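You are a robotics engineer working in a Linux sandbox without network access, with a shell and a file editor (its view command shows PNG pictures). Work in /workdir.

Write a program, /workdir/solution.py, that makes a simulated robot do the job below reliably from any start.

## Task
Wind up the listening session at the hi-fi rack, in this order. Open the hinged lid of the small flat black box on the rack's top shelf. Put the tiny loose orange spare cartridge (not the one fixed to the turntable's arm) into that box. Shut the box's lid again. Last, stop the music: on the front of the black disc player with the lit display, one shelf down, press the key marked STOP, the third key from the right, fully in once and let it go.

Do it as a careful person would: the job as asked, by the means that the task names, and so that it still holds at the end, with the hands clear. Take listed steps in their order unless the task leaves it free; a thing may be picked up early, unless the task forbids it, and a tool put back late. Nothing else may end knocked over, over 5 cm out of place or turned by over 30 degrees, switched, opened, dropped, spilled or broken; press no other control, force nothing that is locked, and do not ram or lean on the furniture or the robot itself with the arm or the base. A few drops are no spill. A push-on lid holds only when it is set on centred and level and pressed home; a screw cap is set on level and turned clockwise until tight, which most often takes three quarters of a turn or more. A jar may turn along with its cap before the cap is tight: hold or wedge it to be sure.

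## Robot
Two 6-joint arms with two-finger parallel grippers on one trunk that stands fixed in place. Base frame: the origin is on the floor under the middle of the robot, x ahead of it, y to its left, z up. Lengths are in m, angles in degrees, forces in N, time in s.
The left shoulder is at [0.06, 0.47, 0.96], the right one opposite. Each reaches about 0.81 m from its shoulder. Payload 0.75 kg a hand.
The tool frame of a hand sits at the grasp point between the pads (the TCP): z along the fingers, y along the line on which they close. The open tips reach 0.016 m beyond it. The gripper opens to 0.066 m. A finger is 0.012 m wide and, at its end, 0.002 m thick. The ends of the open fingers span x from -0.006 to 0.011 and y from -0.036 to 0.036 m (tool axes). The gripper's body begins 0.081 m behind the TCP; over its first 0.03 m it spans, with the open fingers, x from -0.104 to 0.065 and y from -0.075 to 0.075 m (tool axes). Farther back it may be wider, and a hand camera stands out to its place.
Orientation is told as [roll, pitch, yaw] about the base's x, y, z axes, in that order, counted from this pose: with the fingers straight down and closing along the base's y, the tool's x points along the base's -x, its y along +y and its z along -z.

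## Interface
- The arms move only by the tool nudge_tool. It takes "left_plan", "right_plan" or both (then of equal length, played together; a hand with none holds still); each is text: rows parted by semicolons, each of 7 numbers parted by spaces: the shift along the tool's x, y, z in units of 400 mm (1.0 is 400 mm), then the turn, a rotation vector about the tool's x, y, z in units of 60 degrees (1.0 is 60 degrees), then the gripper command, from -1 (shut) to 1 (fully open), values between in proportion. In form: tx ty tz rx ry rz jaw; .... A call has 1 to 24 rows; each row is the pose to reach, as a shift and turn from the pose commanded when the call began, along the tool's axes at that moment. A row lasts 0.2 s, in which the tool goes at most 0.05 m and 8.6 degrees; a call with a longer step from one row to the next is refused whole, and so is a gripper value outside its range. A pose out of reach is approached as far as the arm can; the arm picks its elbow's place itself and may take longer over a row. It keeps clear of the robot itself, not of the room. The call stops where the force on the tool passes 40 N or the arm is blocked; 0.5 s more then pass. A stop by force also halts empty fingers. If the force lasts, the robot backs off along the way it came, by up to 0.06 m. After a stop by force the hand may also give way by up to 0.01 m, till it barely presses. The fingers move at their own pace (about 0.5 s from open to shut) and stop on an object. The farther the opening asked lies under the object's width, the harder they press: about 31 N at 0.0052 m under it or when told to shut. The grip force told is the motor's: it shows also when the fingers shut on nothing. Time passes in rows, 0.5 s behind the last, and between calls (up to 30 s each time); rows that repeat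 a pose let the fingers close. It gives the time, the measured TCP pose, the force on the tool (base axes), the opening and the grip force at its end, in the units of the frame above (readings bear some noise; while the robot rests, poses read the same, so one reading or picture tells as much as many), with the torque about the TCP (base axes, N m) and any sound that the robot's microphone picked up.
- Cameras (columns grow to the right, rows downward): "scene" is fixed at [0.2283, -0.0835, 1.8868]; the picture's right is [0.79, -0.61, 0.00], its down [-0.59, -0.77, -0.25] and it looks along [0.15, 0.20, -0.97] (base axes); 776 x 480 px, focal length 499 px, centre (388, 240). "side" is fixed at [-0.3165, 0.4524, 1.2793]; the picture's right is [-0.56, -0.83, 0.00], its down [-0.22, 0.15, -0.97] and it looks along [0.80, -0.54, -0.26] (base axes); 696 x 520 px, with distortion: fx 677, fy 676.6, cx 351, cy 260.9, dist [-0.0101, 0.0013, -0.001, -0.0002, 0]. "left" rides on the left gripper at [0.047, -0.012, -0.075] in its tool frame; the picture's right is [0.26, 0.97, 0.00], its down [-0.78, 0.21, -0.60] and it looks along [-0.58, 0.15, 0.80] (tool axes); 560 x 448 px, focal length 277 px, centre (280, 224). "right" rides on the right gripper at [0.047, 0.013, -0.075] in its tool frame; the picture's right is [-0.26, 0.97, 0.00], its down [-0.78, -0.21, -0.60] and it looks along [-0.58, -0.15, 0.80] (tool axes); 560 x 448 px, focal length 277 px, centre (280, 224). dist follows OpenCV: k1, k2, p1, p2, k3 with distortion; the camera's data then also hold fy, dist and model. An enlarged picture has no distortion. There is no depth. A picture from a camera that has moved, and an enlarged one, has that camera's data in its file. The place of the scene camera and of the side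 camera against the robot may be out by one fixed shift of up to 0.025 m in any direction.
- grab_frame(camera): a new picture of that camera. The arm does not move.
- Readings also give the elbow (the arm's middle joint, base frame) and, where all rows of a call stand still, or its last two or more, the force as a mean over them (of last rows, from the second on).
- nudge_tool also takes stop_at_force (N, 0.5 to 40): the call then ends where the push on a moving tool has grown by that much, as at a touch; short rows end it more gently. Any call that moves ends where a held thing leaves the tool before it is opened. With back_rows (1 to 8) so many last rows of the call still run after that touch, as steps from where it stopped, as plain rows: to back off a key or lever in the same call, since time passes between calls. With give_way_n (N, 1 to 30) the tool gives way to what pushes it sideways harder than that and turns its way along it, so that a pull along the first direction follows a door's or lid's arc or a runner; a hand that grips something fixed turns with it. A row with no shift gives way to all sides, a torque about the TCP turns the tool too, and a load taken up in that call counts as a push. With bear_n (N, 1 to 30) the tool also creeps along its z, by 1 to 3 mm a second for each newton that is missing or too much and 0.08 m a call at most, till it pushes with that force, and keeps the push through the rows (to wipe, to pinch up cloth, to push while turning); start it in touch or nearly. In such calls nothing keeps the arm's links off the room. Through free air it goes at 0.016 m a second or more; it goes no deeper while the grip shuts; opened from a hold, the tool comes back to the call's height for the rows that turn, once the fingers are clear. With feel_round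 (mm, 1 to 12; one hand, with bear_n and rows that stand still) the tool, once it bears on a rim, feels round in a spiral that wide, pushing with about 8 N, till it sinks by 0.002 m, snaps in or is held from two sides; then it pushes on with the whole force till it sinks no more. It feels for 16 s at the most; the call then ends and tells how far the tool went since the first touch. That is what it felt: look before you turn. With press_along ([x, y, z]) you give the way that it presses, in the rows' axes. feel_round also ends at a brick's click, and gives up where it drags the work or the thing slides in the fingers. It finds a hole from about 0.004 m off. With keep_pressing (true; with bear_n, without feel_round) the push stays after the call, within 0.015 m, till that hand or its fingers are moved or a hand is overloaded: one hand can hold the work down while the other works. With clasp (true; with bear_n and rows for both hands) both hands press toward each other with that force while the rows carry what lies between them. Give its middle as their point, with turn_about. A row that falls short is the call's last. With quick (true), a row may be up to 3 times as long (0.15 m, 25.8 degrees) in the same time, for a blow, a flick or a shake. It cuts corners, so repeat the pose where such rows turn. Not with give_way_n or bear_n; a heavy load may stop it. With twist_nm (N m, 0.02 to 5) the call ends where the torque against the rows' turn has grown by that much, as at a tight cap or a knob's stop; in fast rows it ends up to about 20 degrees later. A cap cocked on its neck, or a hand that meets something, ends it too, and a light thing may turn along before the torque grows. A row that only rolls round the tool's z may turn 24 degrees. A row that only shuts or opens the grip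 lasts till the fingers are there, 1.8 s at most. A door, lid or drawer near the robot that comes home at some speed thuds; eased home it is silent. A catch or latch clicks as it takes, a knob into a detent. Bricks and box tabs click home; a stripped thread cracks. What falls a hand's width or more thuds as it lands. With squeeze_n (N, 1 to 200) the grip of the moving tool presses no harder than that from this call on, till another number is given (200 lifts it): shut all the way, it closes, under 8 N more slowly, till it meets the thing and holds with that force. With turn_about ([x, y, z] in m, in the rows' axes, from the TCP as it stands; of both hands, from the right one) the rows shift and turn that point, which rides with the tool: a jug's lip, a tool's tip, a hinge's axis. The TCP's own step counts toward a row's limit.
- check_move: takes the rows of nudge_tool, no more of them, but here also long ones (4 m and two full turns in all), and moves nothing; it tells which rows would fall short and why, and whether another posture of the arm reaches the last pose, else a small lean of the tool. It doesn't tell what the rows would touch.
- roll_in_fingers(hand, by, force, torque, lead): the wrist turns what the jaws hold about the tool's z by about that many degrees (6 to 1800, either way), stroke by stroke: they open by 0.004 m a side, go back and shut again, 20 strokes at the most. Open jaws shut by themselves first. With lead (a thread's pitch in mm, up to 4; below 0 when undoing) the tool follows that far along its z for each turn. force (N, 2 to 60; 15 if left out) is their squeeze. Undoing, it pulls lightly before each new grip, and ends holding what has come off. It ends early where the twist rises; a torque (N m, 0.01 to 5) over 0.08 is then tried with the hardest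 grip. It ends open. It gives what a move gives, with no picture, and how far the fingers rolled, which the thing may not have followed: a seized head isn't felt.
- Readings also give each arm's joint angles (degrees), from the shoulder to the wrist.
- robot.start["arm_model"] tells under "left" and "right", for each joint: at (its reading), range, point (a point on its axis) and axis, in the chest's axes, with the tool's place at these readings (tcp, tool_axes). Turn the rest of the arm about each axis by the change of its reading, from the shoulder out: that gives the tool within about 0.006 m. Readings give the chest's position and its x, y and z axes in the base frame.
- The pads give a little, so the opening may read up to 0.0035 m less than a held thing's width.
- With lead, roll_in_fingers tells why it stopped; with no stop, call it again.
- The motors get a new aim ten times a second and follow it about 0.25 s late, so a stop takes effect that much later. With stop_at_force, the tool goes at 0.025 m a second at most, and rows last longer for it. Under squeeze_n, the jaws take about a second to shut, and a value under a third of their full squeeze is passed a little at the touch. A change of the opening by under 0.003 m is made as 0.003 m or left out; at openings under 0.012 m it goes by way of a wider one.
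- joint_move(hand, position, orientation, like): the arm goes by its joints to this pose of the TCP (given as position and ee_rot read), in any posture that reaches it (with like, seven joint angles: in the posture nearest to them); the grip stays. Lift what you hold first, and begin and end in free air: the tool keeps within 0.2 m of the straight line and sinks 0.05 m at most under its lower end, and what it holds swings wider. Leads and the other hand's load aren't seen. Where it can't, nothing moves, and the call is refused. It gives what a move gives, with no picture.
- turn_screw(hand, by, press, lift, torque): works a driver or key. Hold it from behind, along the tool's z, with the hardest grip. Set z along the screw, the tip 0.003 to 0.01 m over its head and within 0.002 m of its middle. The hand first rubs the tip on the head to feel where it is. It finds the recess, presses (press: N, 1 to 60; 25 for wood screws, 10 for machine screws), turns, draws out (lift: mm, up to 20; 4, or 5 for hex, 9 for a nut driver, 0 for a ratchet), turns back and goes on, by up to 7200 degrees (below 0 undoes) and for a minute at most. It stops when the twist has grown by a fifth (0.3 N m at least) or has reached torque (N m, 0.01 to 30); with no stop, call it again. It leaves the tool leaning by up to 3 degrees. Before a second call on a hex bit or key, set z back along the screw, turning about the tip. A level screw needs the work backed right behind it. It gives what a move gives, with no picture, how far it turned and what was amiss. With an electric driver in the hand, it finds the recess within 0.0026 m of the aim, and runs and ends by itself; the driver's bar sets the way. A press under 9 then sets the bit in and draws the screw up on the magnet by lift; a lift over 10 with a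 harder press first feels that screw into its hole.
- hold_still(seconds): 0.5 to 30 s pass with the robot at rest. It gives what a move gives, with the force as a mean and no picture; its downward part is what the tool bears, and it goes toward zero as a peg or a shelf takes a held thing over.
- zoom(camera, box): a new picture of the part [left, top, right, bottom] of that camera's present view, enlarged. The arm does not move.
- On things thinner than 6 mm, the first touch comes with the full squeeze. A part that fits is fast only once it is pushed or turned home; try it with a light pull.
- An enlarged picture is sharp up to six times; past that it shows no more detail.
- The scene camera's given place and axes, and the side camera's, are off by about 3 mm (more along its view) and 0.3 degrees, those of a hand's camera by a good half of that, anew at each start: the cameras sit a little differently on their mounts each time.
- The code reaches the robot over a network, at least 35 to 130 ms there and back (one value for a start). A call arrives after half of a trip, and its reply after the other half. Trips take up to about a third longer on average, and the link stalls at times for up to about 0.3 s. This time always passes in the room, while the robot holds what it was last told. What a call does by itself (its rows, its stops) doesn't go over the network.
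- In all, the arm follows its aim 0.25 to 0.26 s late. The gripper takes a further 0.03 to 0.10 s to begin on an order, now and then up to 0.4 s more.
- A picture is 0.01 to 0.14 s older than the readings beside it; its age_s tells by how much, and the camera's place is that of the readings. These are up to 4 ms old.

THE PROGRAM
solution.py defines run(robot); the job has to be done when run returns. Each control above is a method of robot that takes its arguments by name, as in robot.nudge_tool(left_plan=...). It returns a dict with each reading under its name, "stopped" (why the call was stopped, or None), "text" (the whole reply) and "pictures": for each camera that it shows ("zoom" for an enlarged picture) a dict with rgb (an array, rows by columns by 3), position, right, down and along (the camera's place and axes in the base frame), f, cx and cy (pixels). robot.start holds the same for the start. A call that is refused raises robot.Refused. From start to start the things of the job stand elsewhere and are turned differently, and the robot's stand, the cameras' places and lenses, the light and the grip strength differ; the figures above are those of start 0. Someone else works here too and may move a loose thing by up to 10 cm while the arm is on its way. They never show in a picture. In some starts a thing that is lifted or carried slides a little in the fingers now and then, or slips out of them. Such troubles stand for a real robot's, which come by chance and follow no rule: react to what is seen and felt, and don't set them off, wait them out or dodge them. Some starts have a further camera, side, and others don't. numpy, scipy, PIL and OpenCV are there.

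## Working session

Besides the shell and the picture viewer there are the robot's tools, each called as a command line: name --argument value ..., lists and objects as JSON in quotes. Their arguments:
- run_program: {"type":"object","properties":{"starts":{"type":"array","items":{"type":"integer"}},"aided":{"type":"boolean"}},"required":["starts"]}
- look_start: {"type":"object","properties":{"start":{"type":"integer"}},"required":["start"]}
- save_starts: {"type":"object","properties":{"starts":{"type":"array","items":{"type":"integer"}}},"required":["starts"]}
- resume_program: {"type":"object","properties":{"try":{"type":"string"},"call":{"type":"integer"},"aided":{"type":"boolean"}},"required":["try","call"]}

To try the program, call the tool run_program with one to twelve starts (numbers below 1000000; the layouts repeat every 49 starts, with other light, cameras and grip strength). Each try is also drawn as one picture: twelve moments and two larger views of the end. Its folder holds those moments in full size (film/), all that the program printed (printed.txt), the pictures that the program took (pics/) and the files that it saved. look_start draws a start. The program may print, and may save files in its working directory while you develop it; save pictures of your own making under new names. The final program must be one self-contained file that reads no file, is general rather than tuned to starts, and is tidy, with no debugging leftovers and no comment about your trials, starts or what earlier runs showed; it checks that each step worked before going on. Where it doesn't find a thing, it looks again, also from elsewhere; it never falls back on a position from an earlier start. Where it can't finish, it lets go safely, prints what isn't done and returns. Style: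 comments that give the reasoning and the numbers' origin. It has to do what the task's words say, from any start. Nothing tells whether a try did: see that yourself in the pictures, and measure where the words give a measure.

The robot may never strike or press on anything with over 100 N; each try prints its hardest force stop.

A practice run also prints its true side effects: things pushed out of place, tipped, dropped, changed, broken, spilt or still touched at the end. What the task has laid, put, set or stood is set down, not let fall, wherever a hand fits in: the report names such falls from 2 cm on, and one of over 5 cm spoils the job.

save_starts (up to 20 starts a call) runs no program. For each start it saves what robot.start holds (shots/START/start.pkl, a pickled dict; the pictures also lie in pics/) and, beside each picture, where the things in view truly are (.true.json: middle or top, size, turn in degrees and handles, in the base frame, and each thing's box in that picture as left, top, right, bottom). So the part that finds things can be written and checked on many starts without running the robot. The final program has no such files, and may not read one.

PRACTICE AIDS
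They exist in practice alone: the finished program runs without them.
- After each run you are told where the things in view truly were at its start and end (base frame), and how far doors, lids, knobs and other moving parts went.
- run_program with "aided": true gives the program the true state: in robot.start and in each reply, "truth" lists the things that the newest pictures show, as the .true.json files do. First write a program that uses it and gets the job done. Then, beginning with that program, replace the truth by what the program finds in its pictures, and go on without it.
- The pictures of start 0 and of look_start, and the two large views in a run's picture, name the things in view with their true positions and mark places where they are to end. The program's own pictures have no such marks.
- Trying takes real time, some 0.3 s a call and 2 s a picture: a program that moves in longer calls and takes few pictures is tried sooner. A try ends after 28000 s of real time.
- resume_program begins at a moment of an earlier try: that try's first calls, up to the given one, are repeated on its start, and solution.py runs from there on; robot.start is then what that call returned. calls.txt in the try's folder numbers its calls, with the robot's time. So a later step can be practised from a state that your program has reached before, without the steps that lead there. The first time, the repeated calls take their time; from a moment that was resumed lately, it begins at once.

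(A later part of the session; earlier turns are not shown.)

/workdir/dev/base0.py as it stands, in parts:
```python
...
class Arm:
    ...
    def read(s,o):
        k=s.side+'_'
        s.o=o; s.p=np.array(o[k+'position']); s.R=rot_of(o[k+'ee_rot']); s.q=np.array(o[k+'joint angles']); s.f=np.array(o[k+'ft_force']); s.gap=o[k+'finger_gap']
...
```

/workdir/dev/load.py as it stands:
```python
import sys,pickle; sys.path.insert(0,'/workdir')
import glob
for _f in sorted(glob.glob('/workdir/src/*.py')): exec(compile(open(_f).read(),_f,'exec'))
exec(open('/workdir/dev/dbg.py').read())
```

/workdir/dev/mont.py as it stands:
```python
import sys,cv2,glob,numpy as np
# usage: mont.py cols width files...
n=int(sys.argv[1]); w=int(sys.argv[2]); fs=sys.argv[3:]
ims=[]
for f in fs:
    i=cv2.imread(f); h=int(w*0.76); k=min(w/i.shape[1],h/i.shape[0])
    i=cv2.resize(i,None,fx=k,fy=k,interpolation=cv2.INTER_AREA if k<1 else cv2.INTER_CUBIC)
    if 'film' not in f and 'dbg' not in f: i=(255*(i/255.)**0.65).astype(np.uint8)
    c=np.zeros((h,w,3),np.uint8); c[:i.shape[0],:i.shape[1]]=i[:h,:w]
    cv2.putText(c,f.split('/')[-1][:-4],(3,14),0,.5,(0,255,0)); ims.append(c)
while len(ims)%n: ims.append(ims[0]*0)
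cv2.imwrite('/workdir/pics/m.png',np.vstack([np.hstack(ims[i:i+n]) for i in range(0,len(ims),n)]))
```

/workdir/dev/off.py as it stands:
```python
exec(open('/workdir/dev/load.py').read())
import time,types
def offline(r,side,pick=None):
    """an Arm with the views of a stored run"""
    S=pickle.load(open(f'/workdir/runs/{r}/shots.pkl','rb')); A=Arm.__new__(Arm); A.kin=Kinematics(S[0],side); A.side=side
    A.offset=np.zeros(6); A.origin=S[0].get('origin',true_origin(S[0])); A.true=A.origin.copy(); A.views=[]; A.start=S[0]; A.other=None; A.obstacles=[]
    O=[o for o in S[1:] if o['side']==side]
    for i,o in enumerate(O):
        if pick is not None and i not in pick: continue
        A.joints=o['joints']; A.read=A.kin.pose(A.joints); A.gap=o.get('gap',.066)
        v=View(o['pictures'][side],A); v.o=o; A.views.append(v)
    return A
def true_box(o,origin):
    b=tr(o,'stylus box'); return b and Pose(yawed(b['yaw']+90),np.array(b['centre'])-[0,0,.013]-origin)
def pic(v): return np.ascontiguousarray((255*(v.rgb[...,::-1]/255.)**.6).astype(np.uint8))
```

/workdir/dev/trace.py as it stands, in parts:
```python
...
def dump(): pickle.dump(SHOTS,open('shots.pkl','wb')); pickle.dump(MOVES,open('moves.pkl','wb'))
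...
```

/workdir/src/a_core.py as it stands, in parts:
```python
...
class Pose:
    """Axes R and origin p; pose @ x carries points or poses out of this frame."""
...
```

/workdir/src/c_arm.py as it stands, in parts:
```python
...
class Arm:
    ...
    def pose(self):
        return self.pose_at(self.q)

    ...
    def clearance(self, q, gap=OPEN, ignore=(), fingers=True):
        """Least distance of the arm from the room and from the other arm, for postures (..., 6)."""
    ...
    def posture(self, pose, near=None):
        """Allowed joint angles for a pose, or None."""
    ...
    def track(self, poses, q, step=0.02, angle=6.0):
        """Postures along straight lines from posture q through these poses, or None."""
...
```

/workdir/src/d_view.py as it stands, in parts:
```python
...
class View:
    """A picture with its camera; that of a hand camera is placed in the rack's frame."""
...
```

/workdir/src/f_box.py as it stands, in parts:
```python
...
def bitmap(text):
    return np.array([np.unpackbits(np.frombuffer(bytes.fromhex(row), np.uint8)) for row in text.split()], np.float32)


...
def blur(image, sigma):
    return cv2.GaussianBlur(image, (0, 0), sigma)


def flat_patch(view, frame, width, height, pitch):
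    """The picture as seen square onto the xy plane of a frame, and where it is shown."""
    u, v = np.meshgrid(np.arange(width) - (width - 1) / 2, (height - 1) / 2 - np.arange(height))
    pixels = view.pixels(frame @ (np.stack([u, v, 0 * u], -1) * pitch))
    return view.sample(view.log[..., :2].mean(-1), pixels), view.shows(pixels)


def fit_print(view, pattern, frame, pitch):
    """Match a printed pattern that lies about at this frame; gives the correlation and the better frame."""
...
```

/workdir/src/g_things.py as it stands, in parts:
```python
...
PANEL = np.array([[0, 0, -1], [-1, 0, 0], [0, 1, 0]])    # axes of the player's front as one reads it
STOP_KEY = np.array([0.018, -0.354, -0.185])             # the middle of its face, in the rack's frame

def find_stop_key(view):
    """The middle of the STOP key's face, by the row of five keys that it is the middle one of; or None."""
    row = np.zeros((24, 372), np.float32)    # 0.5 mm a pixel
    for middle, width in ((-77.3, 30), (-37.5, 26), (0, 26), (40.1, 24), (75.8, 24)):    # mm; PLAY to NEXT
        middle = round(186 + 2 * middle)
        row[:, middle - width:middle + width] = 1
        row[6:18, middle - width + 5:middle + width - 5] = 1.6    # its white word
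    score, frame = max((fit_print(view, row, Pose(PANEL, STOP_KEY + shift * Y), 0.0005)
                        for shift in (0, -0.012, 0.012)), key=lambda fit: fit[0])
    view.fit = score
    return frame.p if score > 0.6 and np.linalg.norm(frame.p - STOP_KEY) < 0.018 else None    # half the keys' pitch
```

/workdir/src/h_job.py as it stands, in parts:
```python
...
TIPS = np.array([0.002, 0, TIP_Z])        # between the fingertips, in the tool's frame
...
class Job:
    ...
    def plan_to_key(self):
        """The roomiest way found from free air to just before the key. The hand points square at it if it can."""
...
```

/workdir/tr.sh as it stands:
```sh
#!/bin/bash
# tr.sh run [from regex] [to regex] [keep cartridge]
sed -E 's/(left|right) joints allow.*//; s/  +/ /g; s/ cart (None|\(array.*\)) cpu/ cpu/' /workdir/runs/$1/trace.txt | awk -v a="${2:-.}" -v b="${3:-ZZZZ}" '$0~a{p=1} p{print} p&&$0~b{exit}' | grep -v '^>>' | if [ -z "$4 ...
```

run_program --starts '[5,20,16]' --aided true

```text
start 5: the program crashed; ended at 116 s after 58 calls; force stops 8, the hardest at 48 N; side effects: none; picture: runs/029_start5/film.png
truly, at the start (base frame, m): stylus box lid middle [0.388, 0.315, 0.916], turned to -0.0 degrees (shut 0.0, open 105.0); spare cartridge middle [0.307, -0.03, 0.893], turned -90.0 degrees; stylus box middle [0.389, 0.315, 0.899], turned -83.0 degrees; disc player stop key middle [0.348, -0.108, 0.701], slid to -0.0 (shut 0.0, open 0.002); brass weight middle [0.365, 0.186, 0.986], turned -90.0 degrees; fir cone middle [0.401, -0.728, 0.967], turned -96.0 degrees; black turntable start key middle [0.365, -0.161, 0.98], slid to -0.0 (shut 0.0, open 0.002); black turntable speed key middle [0.365, -0.121, 0.98], slid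 to -0.0 (shut 0.0, open 0.002); record middle [0.54, 0.054, 0.995], turned -90.0 degrees; black turntable platter middle [0.54, 0.054, 0.981], turned to -0.0 degrees (shut 0.0, open 360.0); fir cone middle [0.349, -0.855, 0.965], turned 76.0 degrees; black turntable cue lever middle [0.582, -0.176, 0.985], turned to -0.0 degrees (shut 0.0, open 50.0)
truly, at the end (base frame, m): stylus box lid middle [0.388, 0.315, 0.916], turned to -0.0 degrees (shut 0.0, open 105.0); spare cartridge middle [0.307, -0.03, 0.893], turned -90.0 degrees; stylus box middle [0.389, 0.315, 0.899], turned -83.0 degrees; disc player stop key middle [0.348, -0.108, 0.701], slid to -0.0 (shut 0.0, open 0.002); disc player play key middle [0.348, -0.03, 0.701], slid to -0.0 (shut 0.0, open 0.002); disc player open key middle [0.348, 0.02, 0.701], slid to -0.0 (shut 0.0, open 0.002); disc player pause key middle [0.348, -0.07, 0.701], slid to -0.0 (shut 0.0, open 0.002); fir cone middle [0.39, 0.085, 0.791], turned -86.0 degrees; fir cone middle [0.4, -0.09, 0.789], turned -88.0 degrees; disc player back key middle [0.348, -0.148, 0.701], slid to -0.0 (shut 0.0, open 0.002); disc player next key middle [0.348, -0.184, 0.701], slid to -0.0 (shut 0.0, open 0.002); black turntable speed key middle [0.365, -0.121, 0.98], slid to -0.0 (shut 0.0, open 0.002); black turntable start key middle [0.365, -0.161, 0.98], slid to -0.0 (shut 0.0, open 0.002); red ornament middle [0.35, -0.249, 0.649], turned -90.0 degrees; disc player middle [0.525, 0.0, 0.698], turned -90.0 degrees; brass weight middle [0.365, 0.186, 0.986], turned -90.0 degrees
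truly, parts that move: stylus box lid turns from 0 (shut) to 105 (open) degrees: -0 at the start, -0 to -0 on the way, -0 at the end; disc player stop key slides from 0 (shut) to 2 (open) mm: -0 at the start, -0 to 2 on the way, -0 at the end; black turntable start key slides from 0 (shut) to 2 (open) mm: -0 at the start, -0 to -0 on the way, -0 at the end; black turntable speed key slides from 0 (shut) to 2 (open) mm: -0 at the start, -0 to -0 on the way, -0 at the end; black turntable platter turns from 0 (shut) to 360 (open) degrees: -0 at the start, -0 to -0 on the way, -0 at the end; black turntable cue lever turns from 0 (shut) to 50 (open) degrees: -0 at the start, -0 to -0 on the way, -0 at the end; turntable lid turns from 0 (shut) to 75 (open) degrees: -0 at the start, -0 to -0 on the way, -0 at the end; black turntable arm tube turns from 0 (shut) to 14 (open) degrees: -0.1 at the start, -0.1 to -0.1 on the way, -0.1 at the end
Traceback (most recent call last):
  File "solution.py", line 1415, in run
    J=Job(robot); J.left.origin=J.right.origin=J.seek_rack(); J.survey(J.right,0.04); J.right.park(); J.press_stop(); print(J.right.sounds)
                                                                                                      ~~~~~~~~~~~~^^
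  File "solution.py", line 1171, in press_stop
    arm.park()
    ~~~~~~~~^^
  File "solution.py", line 368, in park
    self.go(self.rest + self.offset)
    ~~~~~~~^^^^^^^^^^^^^^^^^^^^^^^^^
  File "solution.py", line 357, in go
    raise Failed(f"the {self.side} arm is blocked")
<run_path>.Failed: the right arm is blocked

start 20: the program ran to its end; ended at 126 s after 59 calls; force stops 0; side effects: none; picture: runs/029_start20/film.png
truly, at the start (base frame, m): stylus box lid middle [0.432, 0.35, 0.916], turned to -0.0 degrees (shut 0.0, open 105.0); spare cartridge middle [0.354, -0.031, 0.893], turned -168.0 degrees; stylus box middle [0.431, 0.35, 0.899], turned 83.0 degrees; disc player stop key middle [0.398, -0.058, 0.701], slid to -0.0 (shut 0.0, open 0.002); brass weight middle [0.415, 0.236, 0.986], turned -90.0 degrees; fir cone middle [0.451, -0.678, 0.967], turned -96.0 degrees; fir cone middle [0.399, -0.805, 0.965], turned 76.0 degrees; record middle [0.59, 0.104, 0.995], turned -90.0 degrees; black turntable platter middle [0.59, 0.104, 0.981], turned to -0.0 degrees (shut 0.0, open 360.0); black turntable start key middle [0.415, -0.111, 0.98], slid to -0.0 (shut 0.0, open 0.002); turntable lid middle [0.571, 0.054, 1.028], turned to -0.0 degrees (shut 0.0, open 75.0); fir cone middle [0.44, 0.135, 0.791], turned -86.0 degrees
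truly, at the end (base frame, m): stylus box lid middle [0.432, 0.35, 0.916], turned to -0.0 degrees (shut 0.0, open 105.0); spare cartridge middle [0.354, -0.031, 0.893], turned -168.0 degrees; stylus box middle [0.431, 0.35, 0.899], turned 83.0 degrees; disc player stop key middle [0.398, -0.058, 0.701], slid to -0.0 (shut 0.0, open 0.002); fir cone middle [0.451, -0.678, 0.967], turned -96.0 degrees; brass weight middle [0.415, 0.236, 0.986], turned -90.0 degrees; fir cone middle [0.399, -0.805, 0.965], turned 76.0 degrees
truly, parts that move: stylus box lid turns from 0 (shut) to 105 (open) degrees: -0 at the start, -0 to -0 on the way, -0 at the end; disc player stop key slides from 0 (shut) to 2 (open) mm: -0 at the start, -0 to 2 on the way, -0 at the end; black turntable platter turns from 0 (shut) to 360 (open) degrees: -0 at the start, -0 to -0 on the way, -0 at the end; black turntable start key slides from 0 (shut) to 2 (open) mm: -0 at the start, -0 to -0 on the way, -0 at the end; turntable lid turns from 0 (shut) to 75 (open) degrees: -0 at the start, -0 to -0 on the way, -0 at the end; black turntable speed key slides from 0 (shut) to 2 (open) mm: -0 at the start, -0 to -0 on the way, -0 at the end; black turntable cue lever turns from 0 (shut) to 50 (open) degrees: -0 at the start, -0 to -0 on the way, -0 at the end; black turntable arm tube turns from 0 (shut) to 14 (open) degrees: -0.1 at the start, -0.1 to -0.1 on the way, -0.1 at the end
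['heard: click']

start 16: the program ran to its end; ended at 102 s after 54 calls; force stops 0; side effects: none; picture: runs/029_start16/film.png
truly, at the start (base frame, m): stylus box lid middle [0.529, 0.295, 0.916], turned to -0.0 degrees (shut 0.0, open 105.0); spare cartridge middle [0.501, 0.048, 0.893], turned 1.0 degrees; stylus box middle [0.53, 0.295, 0.899], turned -90.0 degrees; disc player stop key middle [0.548, -0.108, 0.701], slid to -0.0 (shut 0.0, open 0.002); brass weight middle [0.565, 0.186, 0.986], turned -90.0 degrees; fir cone middle [0.601, -0.728, 0.967], turned -96.0 degrees; black turntable start key middle [0.565, -0.161, 0.98], slid to -0.0 (shut 0.0, open 0.002)
truly, at the end (base frame, m): stylus box lid middle [0.529, 0.295, 0.916], turned to -0.0 degrees (shut 0.0, open 105.0); spare cartridge middle [0.501, 0.048, 0.893], turned 1.0 degrees; stylus box middle [0.53, 0.295, 0.899], turned -90.0 degrees; disc player stop key middle [0.548, -0.108, 0.701], slid to -0.0 (shut 0.0, open 0.002)
truly, parts that move: stylus box lid turns from 0 (shut) to 105 (open) degrees: -0 at the start, -0 to -0 on the way, -0 at the end; disc player stop key slides from 0 (shut) to 2 (open) mm: -0 at the start, -0 to 2 on the way, -0 at the end; black turntable start key slides from 0 (shut) to 2 (open) mm: -0 at the start, -0 to -0 on the way, -0 at the end; black turntable speed key slides from 0 (shut) to 2 (open) mm: -0 at the start, -0 to -0 on the way, -0 at the end; turntable lid turns from 0 (shut) to 75 (open) degrees: -0 at the start, -0 to -0 on the way, -0 at the end; black turntable cue lever turns from 0 (shut) to 50 (open) degrees: -0 at the start, -0 to -0 on the way, -0 at the end; black turntable arm tube turns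 from 0 (shut) to 14 (open) degrees: -0.1 at the start, -0.1 to -0.1 on the way, -0.1 at the end; black turntable tonearm turns from 0 (shut) to 51 (open) degrees: -0 at the start, -0 to -0 on the way, -0 at the end
['heard: click']
```

```bash
cd /workdir && ./tr.sh 029_start5 CAL | sed "s/key {'now': //" | grep -v '^seek\|_seek'; for r in 20 16; do ./tr.sh 029_start$r plan_to_key | grep 'KEY\|press_key'| sed "s/key {'now': //"; done
```

```text
CAL right 6 [ 0.68 0.01 0.01 -2.3 1.27 -1.14] [-5. -4. -3.] 0.18205789075335993
run:1415 r n34 t33 tip -74 -724 297 h-14 d81 g66 f 3 1 -7 | -0.0} 
press_sto:1161 l n2 t34 tip -70 228 295 h0 d80 g66 f 1 1 0 | -0.0} 
<< plan_to_key 53 None
press_sto:1163 r n29 t50 tip -85 -239 92 h2 d72 g0 f -4 -17 -3 | -0.0} 
thread:1210 r n11 t53 tip -84 -240 51 h-1 d73 g0 f 0 0 4 | -0.0} 
thread:1210 r n12 t56 tip -84 -240 3 h-1 d72 g0 f 0 3 5 | -0.0} 
thread:1210 r n10 t58 tip -85 -240 -45 h-1 d73 g0 f 0 2 4 | -0.0} 
thread:1210 r n12 t62 tip -83 -240 -93 h-1 d72 g0 f 0 2 5 | -0.0} 
thread:1210 r n9 t64 tip -112 -240 -131 h-35 d89 g0 f -6 -15 4 | -0.0} 
thread:1210 r n7 t66 tip -120 -241 -142 h-177 d73 g0 f -3 -10 4 | -0.0} 
thread:1210 r n11 t69 tip -72 -239 -161 h-152 d89 g0 f 0 2 4 | -0.0} the right wrist leant on something, up to 22 N
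thread:1210 r n10 t72 tip -22 -242 -183 h-1 d70 g0 f 1 2 4 | -0.0} 
thread:1210 r n21 t76 tip -1 -356 -191 h-1 d57 g0 f 3 10 -11 | -0.0} 
<< thread None None
<genexpr>:1168 r n3 t78 tip 1 -353 -196 h0 d57 g0 f -4 -7 7 | -0.0} 
KEY 0 -0.008 None 0
<genexpr>:1168 r n4 t79 tip 0 -334 -199 h0 d57 g0 f -3 -11 7 | -0.0} 
KEY 0.02 -0.012 None 0
<genexpr>:1168 r n6 t81 tip -1 -376 -202 h0 d57 g0 f 2 9 -10 | -0.0} 
KEY -0.02 -0.012 None 0
<genexpr>:1168 r n4 t83 tip 0 -356 -190 h-1 d57 g0 f 0 -3 -8 | -0.0} 
KEY 0 0 None 0
<< seek_key [ 0.018 -0.354 -0.185] 0
press_key:1178 r n3 t84 tip 11 -355 -188 h0 d57 g0 f -5 -8 7 | -0.0} 
press_key:1181 r n4 t85 tip 15 -355 -188 h0 d58 g0 f -3 -5 4 | -0.0} 
press_key:1181 r n2 t86 tip 17 -354 -187 h0 d58 g0 f -4 -6 0 | -0.0} 
press_key:1181 r n2 t87 tip 19 -354 -187 h0 d58 g0 f -4 -3 -1 | 0.0014} heard: click
press_key:1181 r n2 t88 tip 19 -353 -187 h0 d58 g0 f -7 -7 0 | 0.002} 
press_key:1181 r n2 t89 tip 20 -353 -187 h0 d58 g0 f -11 -3 0 | 0.002} 
press_key:1185 r n5 t91 tip -3 -356 -189 h0 d57 g0 f 4 7 -9 | -0.0} 
thread:1210 r n22 t96 tip -25 -242 -186 h-1 d70 g0 f 0 -1 -8 | -0.0} 
thread:1210 r n10 t98 tip -72 -242 -165 h-130 d89 g0 f -2 -2 -7 | -0.0} 
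thread:1210 r n11 t103 tip -90 -244 -155 h-165 d82 g0 f 8 0 7 | -0.0} STOP stopped in row 9 (right hand): the arm was blocked (hand on the robot' the right wrist leant on something, up to 
thread:1210 r n11 t104 tip -91 -244 -155 h-167 d82 g0 f 18 9 8 | -0.0} STOP stopped in row 3 (right hand): the force on the tool passed its limit the right wrist leant on something, up to 
thread:1210 r n14 t105 tip -89 -246 -155 h-162 d83 g0 f 0 -6 -1 | -0.0} STOP stopped in row 2 (right hand): the arm was blocked (hand on the robot' the right wrist leant on something, up t
thread:1210 r n20 t107 tip -84 -247 -134 h-29 d86 g0 f -3 -9 0 | -0.0} STOP stopped in row 6 (right hand): the force on the tool passed its limit the right wrist leant on something, up to 
thread:1210 r n22 t108 tip -85 -249 -134 h-25 d86 g0 f 0 0 0 | -0.0} STOP stopped in row 3 (right hand): the force on the tool passed its limit hardest press of base, trunk or arm so far: 
thread:1210 r n29 t110 tip -85 -249 -134 h-27 d86 g0 f 2 1 1 | -0.0} STOP stopped in row 3 (right hand): the force on the tool passed its limit hardest press of base, trunk or arm so far: 
thread:1210 r n33 t111 tip -86 -251 -134 h-31 d86 g0 f 1 2 2 | -0.0} STOP stopped in row 3 (right hand): the force on the tool passed its limit hardest press of base, trunk or arm so far: 
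<< thread None 0
press_sto:1171 r n38 t112 tip -86 -252 -134 h-38 d86 g0 f 1 2 1 | -0.0} STOP stopped in row 4 (right hand): the force on the tool passed its limit hardest press of base, trunk or arm so fa
press_sto:1171 r n42 t114 tip -88 -262 -132 h-85 d85 g0 f 0 -2 0 | -0.0} STOP stopped in row 4 (right hand): the force on the tool passed its limit hardest press of base, trunk or arm so f
press_sto:1171 r n37 t116 tip -91 -250 -130 h-116 d88 g0 f 0 2 -4 | -0.0} STOP stopped in row 5 (right hand): the force on the tool passed its limit hardest press of base, trunk or arm so 
KEY 0 -0.008 None 0
KEY 0.02 -0.012 None 0
KEY -0.02 -0.012 None 0
KEY 0 0 None 0
press_key:1178 r n4 t86 tip 9 -352 -190 h0 d49 g0 f -7 -13 9 | -0.0} 
press_key:1181 r n4 t88 tip 16 -357 -189 h0 d49 g0 f -6 -10 6 | -0.0} 
press_key:1181 r n2 t89 tip 18 -357 -188 h0 d49 g0 f -6 -10 6 | -0.0} 
press_key:1181 r n2 t90 tip 20 -357 -188 h0 d49 g0 f -8 -10 5 | 0.0005} 
press_key:1181 r n2 t91 tip 21 -356 -187 h0 d49 g0 f -11 -12 6 | 0.002} heard: click
press_key:1181 r n2 t92 tip 22 -355 -187 h0 d49 g0 f -14 -15 7 | 0.002} 
press_key:1181 r n2 t93 tip 22 -354 -187 h0 d49 g0 f -18 -17 10 | 0.002} 
press_key:1185 r n6 t95 tip -2 -360 -192 h-1 d49 g0 f 7 13 -12 | -0.0} 
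KEY 0 -0.008 None 0
KEY 0.02 -0.012 None 0
KEY -0.02 -0.012 None 0
KEY 0 0 None 0
press_key:1178 r n4 t70 tip 10 -354 -191 h0 d25 g0 f -9 -9 8 | -0.0} 
press_key:1181 r n4 t72 tip 15 -355 -189 h0 d25 g0 f -9 -8 6 | -0.0} 
press_key:1181 r n2 t73 tip 17 -353 -188 h0 d25 g0 f -11 -9 8 | 0.0011} heard: click
press_key:1181 r n2 t74 tip 19 -352 -188 h0 d25 g0 f -16 -11 8 | 0.002} 
press_key:1181 r n2 t75 tip 19 -348 -188 h1 d25 g0 f -21 -11 11 | 0.002} 
press_key:1185 r n5 t77 tip -3 -357 -193 h0 d25 g0 f 11 10 -15 | -0.0} 
```

```bash
cd /workdir && grep -o 'the right wrist leant.*\|hardest press.*\|STOP stopped[^|]*' runs/029_start5/trace.txt | cut -c1-260 | head -12; python3 - <<'EOF'
import pickle
S=pickle.load(open('/workdir/runs/029_start5/shots.pkl','rb'))
print(S[0]['text'][:1500])
EOF
ls runs/029_start5/film runs/029_start5/pics | tr '\n' ' '
```

```text
the right wrist leant on something, up to 22 N
STOP stopped in row 9 (right hand): the arm was blocked (hand on the robot' the right wrist leant on something, up to 54 N hardest press of base, trunk or arm so far: 52 N stops so far: 1
STOP stopped in row 3 (right hand): the force on the tool passed its limit  the right wrist leant on something, up to 33 N hardest press of base, trunk or arm so far: 52 N stops so far: 2, the hardest at 45 N
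STOP stopped in row 2 (right hand): the arm was blocked (hand on the robot' the right wrist leant on something, up to 29 N hardest press of base, trunk or arm so far: 52 N stops so far: 3, the hardest at 45 N
STOP stopped in row 6 (right hand): the force on the tool passed its limit  the right wrist leant on something, up to 8 N hardest press of base, trunk or arm so far: 52 N stops so far: 4, the hardest at 45 N
STOP stopped in row 3 (right hand): the force on the tool passed its limit  hardest press of base, trunk or arm so far: 52 N stops so far: 5, the hardest at 45 N
STOP stopped in row 3 (right hand): the force on the tool passed its limit  hardest press of base, trunk or arm so far: 52 N stops so far: 6, the hardest at 45 N
STOP stopped in row 3 (right hand): the force on the tool passed its limit  hardest press of base, trunk or arm so far: 52 N stops so far: 7, the hardest at 45 N
STOP stopped in row 4 (right hand): the force on the tool passed its limit  hardest press of base, trunk or arm so far: 52 N stops so far: 8, the hardest at 48 N
STOP stopped in row 4 (right hand): the force on the tool passed its limit  hardest press of base, trunk or arm so far: 52 N stops so far: 9, the hardest at 48 N
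STOP stopped in row 5 (right hand): the force on the tool passed its limit  hardest press of base, trunk or arm so far: 52 N stops so far: 10, the hardest at 48 N
clock: 0.0
left_position: [0.3179, 0.3952, 1.1385]
left_ee_rot: [0.0, 0.3, 0.0]
left_ft_force: [0.2, -0.6, -0.1]
left_ft_torque: [0.01, 0.02, -0.02]
left_finger_gap: 0.066
left_grip_force: 0.1
left_joint angles: [16.1, -15.2, 0.0, 91.1, 0.1, 104.5, 16.1]
left_elbow: [0.04, 0.4759, 1.2651]
right_position: [0.3006, -0.4695, 1.1584]
right_ee_rot: [0.1, 0.4, -0.1]
right_ft_force: [1.1, -0.6, -0.3]
right_ft_torque: [-0.01, -0.06, -0.01]
right_finger_gap: 0.066
right_grip_force: 0.0
right_joint angles: [0.0, -19.2, 0.0, 90.7, 0.1, 109.0, 0.1]
right_elbow: [0.0178, -0.47, 1.263]
chest position: [-0.0, 0.0, 0.96]
chest axes: [[1.0, 0.0, 0.0], [0.0, 1.0, 0.0], [0.0, 0.0, 1.0]]
runs/029_start5/film: 00_0s.png 01_11s.png 02_18s.png 03_30s.png 04_48s.png 05_61s.png 06_69s.png 07_83s.png 08_88s.png 09_103s.png 10_110s.png 11_116s.png  runs/029_start5/pics: 000_left.json 000_left.png 000_right.json 000_right.png 000_scene.json 000_scene.png 000_side.json 000_side.png 005_scene.json 005_scene.png 007_right.json 007_right.png 010_right.json 010_right.png 012_right.json 012_right.png 015_right.json 015_right.png 017_right.json 017_right.png 020_right.json 020_right.png 042_right.json 042_right.png 044_right.json 044_right.png 046_right.json 046_right.png 049_right.json 049_right.png 
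```

View /workdir/runs/029_start5/film.png

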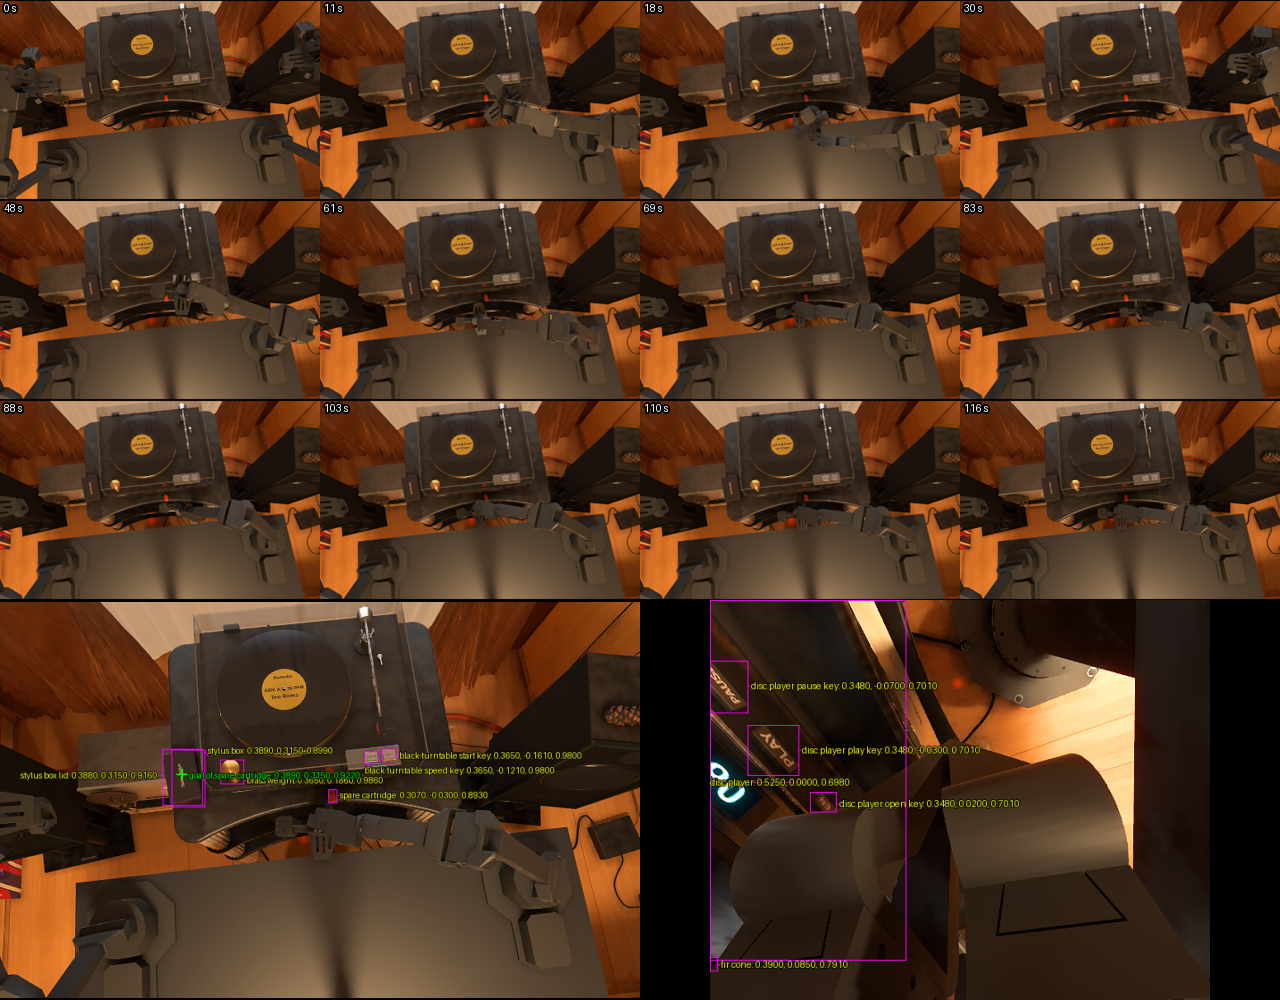

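```bash
cd /workdir && python3 dev/mont.py 4 350 $(for r in 5 20 16; do ls runs/029_start$r/pics/*_right.png | tail -4; done)
```

```text
(no output)
```

View /workdir/pics/m.png

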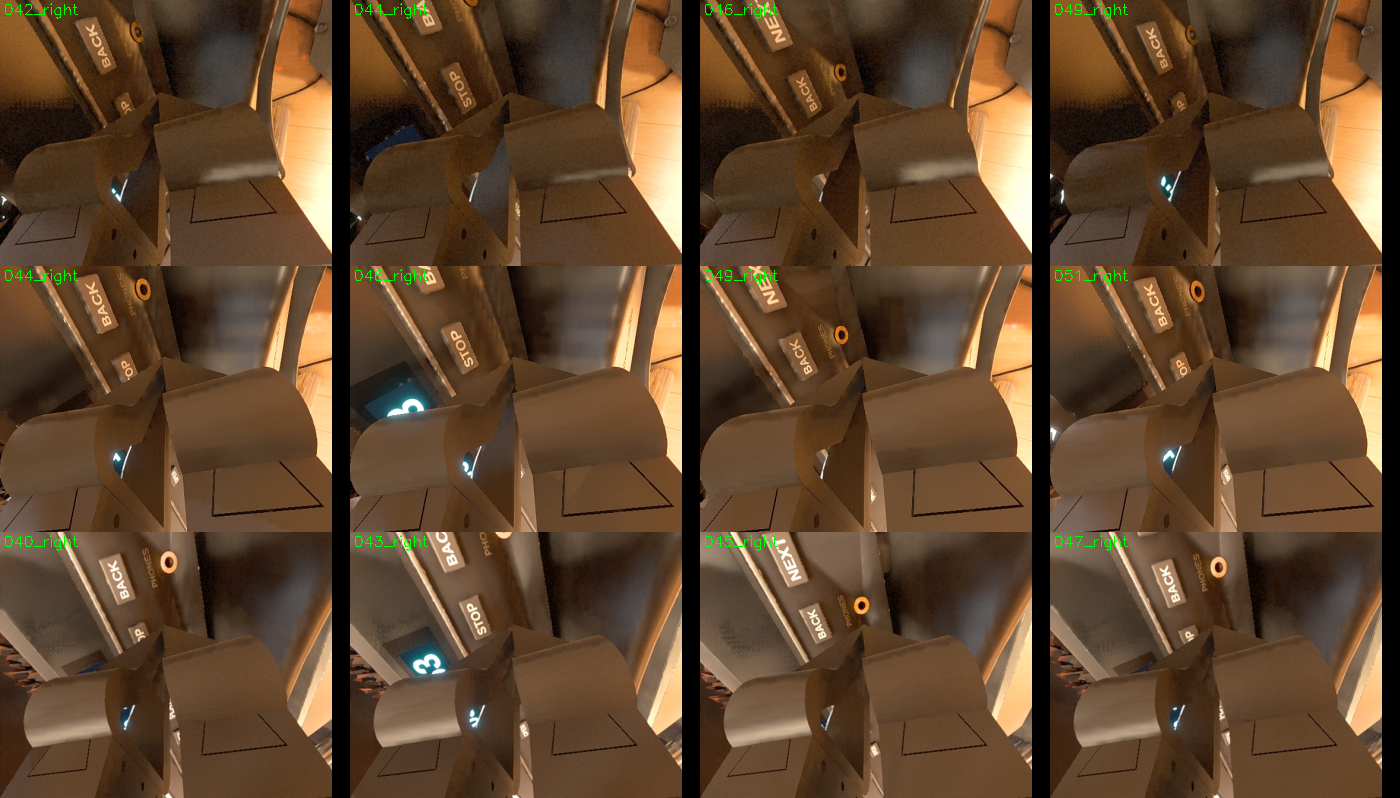

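```bash
cd /workdir && cat > dev/e23.py <<'EOF'
exec(open('/workdir/dev/off.py').read())
def views(r,side):
    S=pickle.load(open(f'/workdir/runs/{r}/shots.pkl','rb')); A=offline(r,side,pick=[]); out=[]
    O=[o for o in S[1:] if o['side']==side]
    for o in O:
        A.offset,A.origin=(o['offset'],o['origin']) if np.any(o['offset']) else (O[-1]['offset'],O[-1]['origin']); A.joints=o['joints']; A.read=A.kin.pose(A.joints); A.gap=o['gap']; v=View(o['pictures'][side],A); v.o=o; out.append(v)
    return out
if __name__=='__main__':
    ims=[]
    for r,i in (('029_start5',7),('029_start20',7),('029_start16',7),('028_start8',6)):
        v=views(r,'right')[i]; im,sh=flat_patch(v,Pose(PANEL,STOP_KEY),480,300,0.0001); ims.append(im)
    pickle.dump(ims,open('/tmp/ims.pkl','wb'))
    cv2.imwrite('pics/m.png',np.vstack([np.hstack([cv2.normalize(i,None,0,255,cv2.NORM_MINMAX).astype(np.uint8) for i in ims[k:k+2]]) for k in (0,2)]))
EOF
python3 dev/e23.py
```

```text
(no output)
```

View /workdir/pics/m.png

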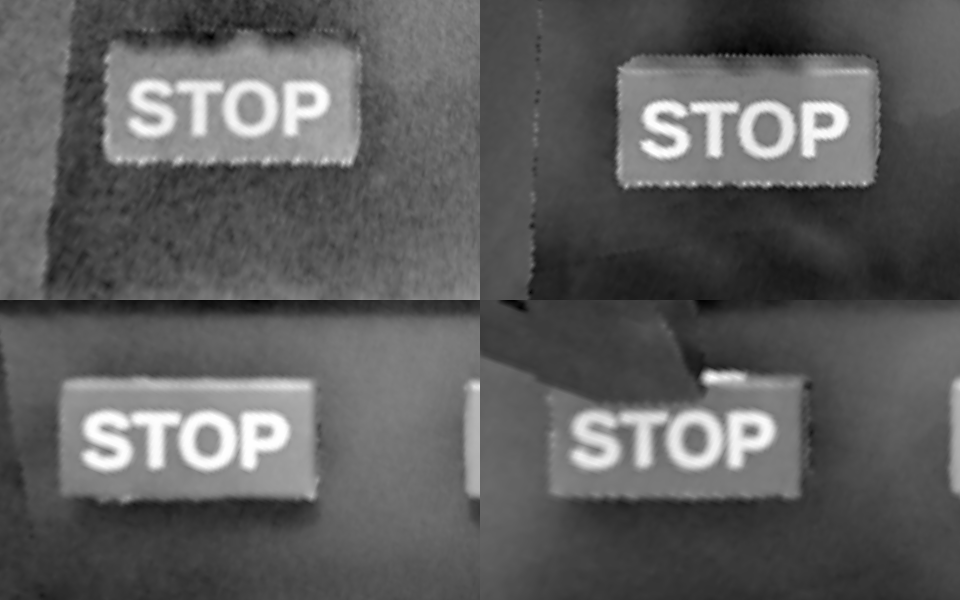

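```bash
cd /workdir && python3 - <<'EOF'
import pickle,cv2,numpy as np
im=pickle.load(open('/tmp/ims.pkl','rb'))[2]
w=cv2.resize(im[141-32:141+32,186-112:186+112],(56,16),interpolation=cv2.INTER_AREA); b=w>(np.percentile(w,20)+np.percentile(w,92))/2
for r in b: print(''.join('#' if x else '.' for x in r))
rows=[np.packbits(r).tobytes().hex() for r in b]
text='\n'.join('    '+' '.join(rows[i:i+6]) for i in range(0,16,6))
s=open('src/g_things.py').read()
a=s.index('def find_stop_key')
s=s[:a].rstrip()+'''

# "STOP" as printed on it, 0.4 mm a pixel.
STOP_WORD = bitmap("""
'''+text+'''""")


def find_stop_key(view):
    """The middle of the key that is marked STOP, or None."""
    pattern, frame, pitch = 1 + np.pad(STOP_WORD, ((6, 6), (4, 4))), Pose(PANEL, STOP_KEY), 0.0004
    image = blur(flat_patch(view, frame, 164, 88, pitch)[0], 1)    # 20 mm to either side, 12 mm up and down
    _, _, _, (u, v) = cv2.minMaxLoc(cv2.matchTemplate(image, blur(pattern, 1.5), cv2.TM_CCOEFF_NORMED))
    score, frame = fit_print(view, pattern, frame @ Pose(np.eye(3), np.array([u - 50, 30 - v, 0]) * pitch), pitch)
    view.fit = score
    return frame.p if score > 0.7 else None
'''
open('src/g_things.py','w').write(s)
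EOF
cat > dev/e24.py <<'EOF'
__name__='x'; exec(open('/workdir/dev/e23.py').read())
for r in sys.argv[1:]:
    out=[]
    for v in views(r,'right')[2:]:
        k=find_stop_key(v); out.append('%.2f%s'%(v.fit,'' if k is None else ((k-STOP_KEY)[1:]*1000).round(1)))
    print(r,*out)
    # a wrong key in its place
    K=STOP_KEY.copy(); out=[]
    for dy in (-0.04,-0.076,0.0375):
        STOP_KEY[1]=K[1]+dy
        for v in views(r,'right')[6:]: find_stop_key(v); out.append('%.2f'%v.fit)
    STOP_KEY[:]=K; print('   wrong',*out)
EOF
python3 dev/e24.py 029_start5 029_start20 029_start16 028_start8 028_start2
```

```text
........................................................
.....#######...###########....#######.....#########.....
...##########.#############.###########...###########...
...###########.###########..############..###########...
...####...###.....#####....####....#####..####...#####..
...####............###.....####.....####..####....####..
...#######.........###.....###.......####.####...#####..
....#########......###....####.......####.###########...
......########.....###....####.......####.###########...
.........#####.....###.....###.......###..##########....
....#......###.....###.....####.....####..#######.......
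..####....####.....###.....#####...#####..####..........
...###########.....###......###########...####..........
...##########......###.......#########....####..........
.....#######.......##..........######.....###...........
........................................................
029_start5 0.00 0.00 0.00 0.00 0.00 0.95[1.1 4.2] 0.00 0.00
   wrong 0.92 0.00 0.92 0.92 0.00 0.00 0.00 0.00 0.00 0.00 0.00 0.00
029_start20 0.00 0.00 0.00 0.00 0.00 0.94[-2.5  2.2] 0.00 0.00
   wrong 0.91 0.00 0.86 0.92 0.00 0.00 0.00 0.00 0.00 0.00 0.00 0.00
029_start16 0.00 0.00 0.00 0.00 0.00 0.91[5.4 1.2] 0.00 0.00
   wrong 0.87 0.00 0.86 0.86 0.00 0.00 0.86 0.00 0.00 0.00 0.00 0.00
028_start8 0.00 0.00 0.00 0.00 0.93[4.6 1.1] 0.00
   wrong 0.90 0.90 0.00 0.00 0.88 0.88
028_start2 0.00 0.00 0.00 0.00 0.00 0.00
   wrong 0.94 0.95 0.00 0.00 0.00 0.00
```

```bash
cd /workdir && python3 - <<'EOF'
s=open('src/g_things.py').read()
a=s.index('    score, frame = fit_print(view, pattern, frame @')
s=s[:a]+'''    _, frame = fit_print(view, pattern, frame @ Pose(np.eye(3), np.array([u - 50, 30 - v, 0]) * pitch), pitch)
    word, shown = flat_patch(view, frame, *STOP_WORD.shape[::-1], pitch)    # all keys have that outline
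    score = np.corrcoef(word.ravel(), blur(STOP_WORD, 0.8).ravel())[0, 1]
    view.fit = score
    return frame.p if score > 0.7 and shown.mean() > 0.7 else None
'''
open('src/g_things.py','w').write(s)
EOF
python3 dev/e24.py 029_start5 029_start20 029_start16 028_start8 028_start2 2>&1 | grep -v Warn
```

```text
029_start5 0.04 0.04 0.16 0.21 0.20 0.91[1.1 4.2] 0.26 0.20
   wrong 0.31 0.23 0.38 0.28 0.14 0.15 0.12 0.12 0.27 0.32 0.18 0.31
029_start20 0.13 0.10 -0.00 0.14 0.23 0.86[-2.5  2.2] 0.23 0.24
   wrong 0.20 0.16 0.26 0.24 0.15 0.10 0.14 0.17 0.28 0.22 0.19 0.03
029_start16 0.19 0.31 0.16 0.35 0.21 0.88[5.4 1.2] 0.21 0.23
   wrong 0.27 0.32 0.30 0.28 0.12 -0.00 0.16 0.16 0.14 0.20 0.30 0.13
028_start8 0.29 0.20 0.12 0.21 0.94[4.6 1.1] 0.45
   wrong 0.25 0.27 0.24 0.10 0.10 0.16
028_start2 0.29 0.20 0.17 0.19 0.22 0.23
   wrong 0.31 0.32 0.21 -0.00 0.32 0.33
```

```bash
cd /workdir && cat > dev/e25.py <<'EOF'
exec(open('/workdir/dev/off.py').read())
A=offline('019_start3','right',pick=[]); A.joints=np.radians([-3.5,-30,91,0,110,0]); J=Job.__new__(Job); J.right=A
ALL=["shelf","pillars","turntable's feet","plinth","cover","player","fir cones on it","left speaker","right speaker","robot's table"]
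for dx,dy in eval(sys.argv[1]):
    A.origin=np.array([.478+dx,.194+dy,.886]); way=J.plan_to_key(); q=A.posture(way[0])
    for i,P in enumerate(way):
        q=A.track([P],q)[-1]; z=P.R[:,2]
        if i>20: print(i,(P@TIPS*1000).round(),'dip %d'%np.degrees(np.arctan2(-z[2],z[0])),*['%s %.1f'%(n[:7],A.clearance(q,0,[m for m in ALL if m!=n])*1000) for n in('shelf',"robot's table",'player')],np.degrees(q).round())
EOF
python3 dev/e25.py "[(-.15,.05)]"
```

```text
21 [ -88. -240.  -76.] dip 73 shelf 36.8 robot's 31.4 player 113.8 [ 76.  37.  82. -20.  58.  -4.]
22 [ -88. -240.  -84.] dip 73 shelf 29.1 robot's 27.1 player 111.1 [ 76.  38.  82. -20.  57.  -3.]
23 [ -88. -240.  -92.] dip 73 shelf 21.7 robot's 21.6 player 108.9 [ 76.  39.  83. -20.  56.  -3.]
24 [ -88. -240. -100.] dip 73 shelf 14.8 robot's 17.8 player 107.2 [ 76.  40.  83. -20.  55.  -3.]
25 [ -92. -240. -108.] dip 75 shelf 9.3 robot's 13.8 player 110.1 [ 76.  40.  83. -18.  55.  -4.]
26 [ -97. -240. -115.] dip 78 shelf 8.7 robot's 11.7 player 114.1 [ 75.  41.  82. -14.  54.  -7.]
27 [-102. -240. -121.] dip 81 shelf 7.7 robot's 10.8 player 117.1 [ 74.  42.  82. -10.  55. -10.]
28 [-108. -240. -126.] dip 84 shelf 7.1 robot's 9.5 player 110.7 [ 73.  43.  81.  -6.  55. -13.]
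29 [-112. -240. -131.] dip 88 shelf 7.0 robot's 8.2 player 103.1 [ 73.  43.  80.  -2.  56. -16.]
30 [-117. -240. -136.] dip 91 shelf 6.0 robot's 6.7 player 95.9 [ 72.  44.  80.   1.  56. -19.]
31 [-123. -240. -140.] dip 94 shelf 3.8 robot's 5.2 player 89.1 [ 71.  45.  79.   5.  58. -22.]
32 [-128. -240. -142.] dip 98 shelf 2.0 robot's 5.0 player 83.0 [ 70.  46.  78.  10.  59. -25.]
33 [-130. -240. -142.] dip 102 shelf 7.8 robot's 6.9 player 77.4 [ 69.  47.  77.  13.  61. -28.]
34 [-131. -240. -142.] dip 105 shelf 10.5 robot's 10.1 player 71.9 [ 68.  48.  75.  16.  64. -30.]
35 [-127. -240. -143.] dip 105 shelf 11.2 robot's 11.7 player 66.2 [ 67.  49.  74.  16.  65. -31.]
36 [-119. -240. -145.] dip 105 shelf 11.1 robot's 11.8 player 61.3 [ 67.  49.  73.  15.  64. -31.]
37 [-110. -240. -147.] dip 103 shelf 8.1 robot's 8.6 player 57.9 [ 67.  49.  73.  13.  63. -30.]
38 [ -99. -240. -149.] dip 100 shelf 6.1 robot's 6.3 player 56.3 [ 67.  49.  73.  10.  62. -29.]
39 [ -87. -240. -151.] dip 96 shelf 3.0 robot's 1.4 player 56.7 [ 67.  49.  73.   7.  60. -27.]
40 [ -79. -240. -154.] dip 93 shelf 1.8 robot's 2.4 player 55.9 [ 67.  49.  74.   4.  58. -25.]
41 [ -71. -240. -159.] dip 90 shelf 2.7 robot's 4.4 player 55.1 [ 67.  49.  74.   0.  56. -23.]
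42 [ -65. -240. -165.] dip 87 shelf 3.8 robot's 4.9 player 52.5 [ 68.  50.  75.  -3.  54. -21.]
43 [ -58. -240. -169.] dip 84 shelf 5.1 robot's 4.6 player 51.8 [ 68.  50.  76.  -7.  52. -17.]
44 [ -51. -240. -173.] dip 81 shelf 5.7 robot's 5.7 player 50.8 [ 69.  51.  76. -11.  51. -15.]
45 [ -44. -240. -177.] dip 78 shelf 6.8 robot's 6.7 player 49.7 [ 69.  51.  76. -15.  49. -11.]
46 [ -36. -240. -180.] dip 74 shelf 9.1 robot's 8.0 player 48.3 [ 70.  51.  77. -19.  48.  -8.]
47 [ -29. -240. -182.] dip 71 shelf 11.3 robot's 10.1 player 44.4 [ 70.  52.  77. -24.  47.  -4.]
48 [ -24. -240. -187.] dip 70 shelf 14.8 robot's 11.8 player 41.5 [ 70.  53.  77. -26.  46.  -2.]
49 [ -19. -240. -190.] dip 66 shelf 18.0 robot's 12.7 player 36.8 [ 71.  54.  77. -31.  46.   2.]
50 [ -10. -240. -191.] dip 62 shelf 17.8 robot's 14.2 player 28.6 [ 72.  54.  78. -38.  46.   8.]
51 [  -5. -240. -190.] dip 57 shelf 16.4 robot's 12.8 player 23.5 [ 73.  55.  78. -45.  46.  14.]
52 [  -2. -240. -186.] dip 55 shelf 13.1 robot's 7.4 player 20.0 [ 73.  55.  79. -49.  47.  18.]
53 [  -2. -354. -186.] dip 55 shelf 13.1 robot's 7.4 player 20.0 [ 69.  43. 109. -69.  35.  39.]
```

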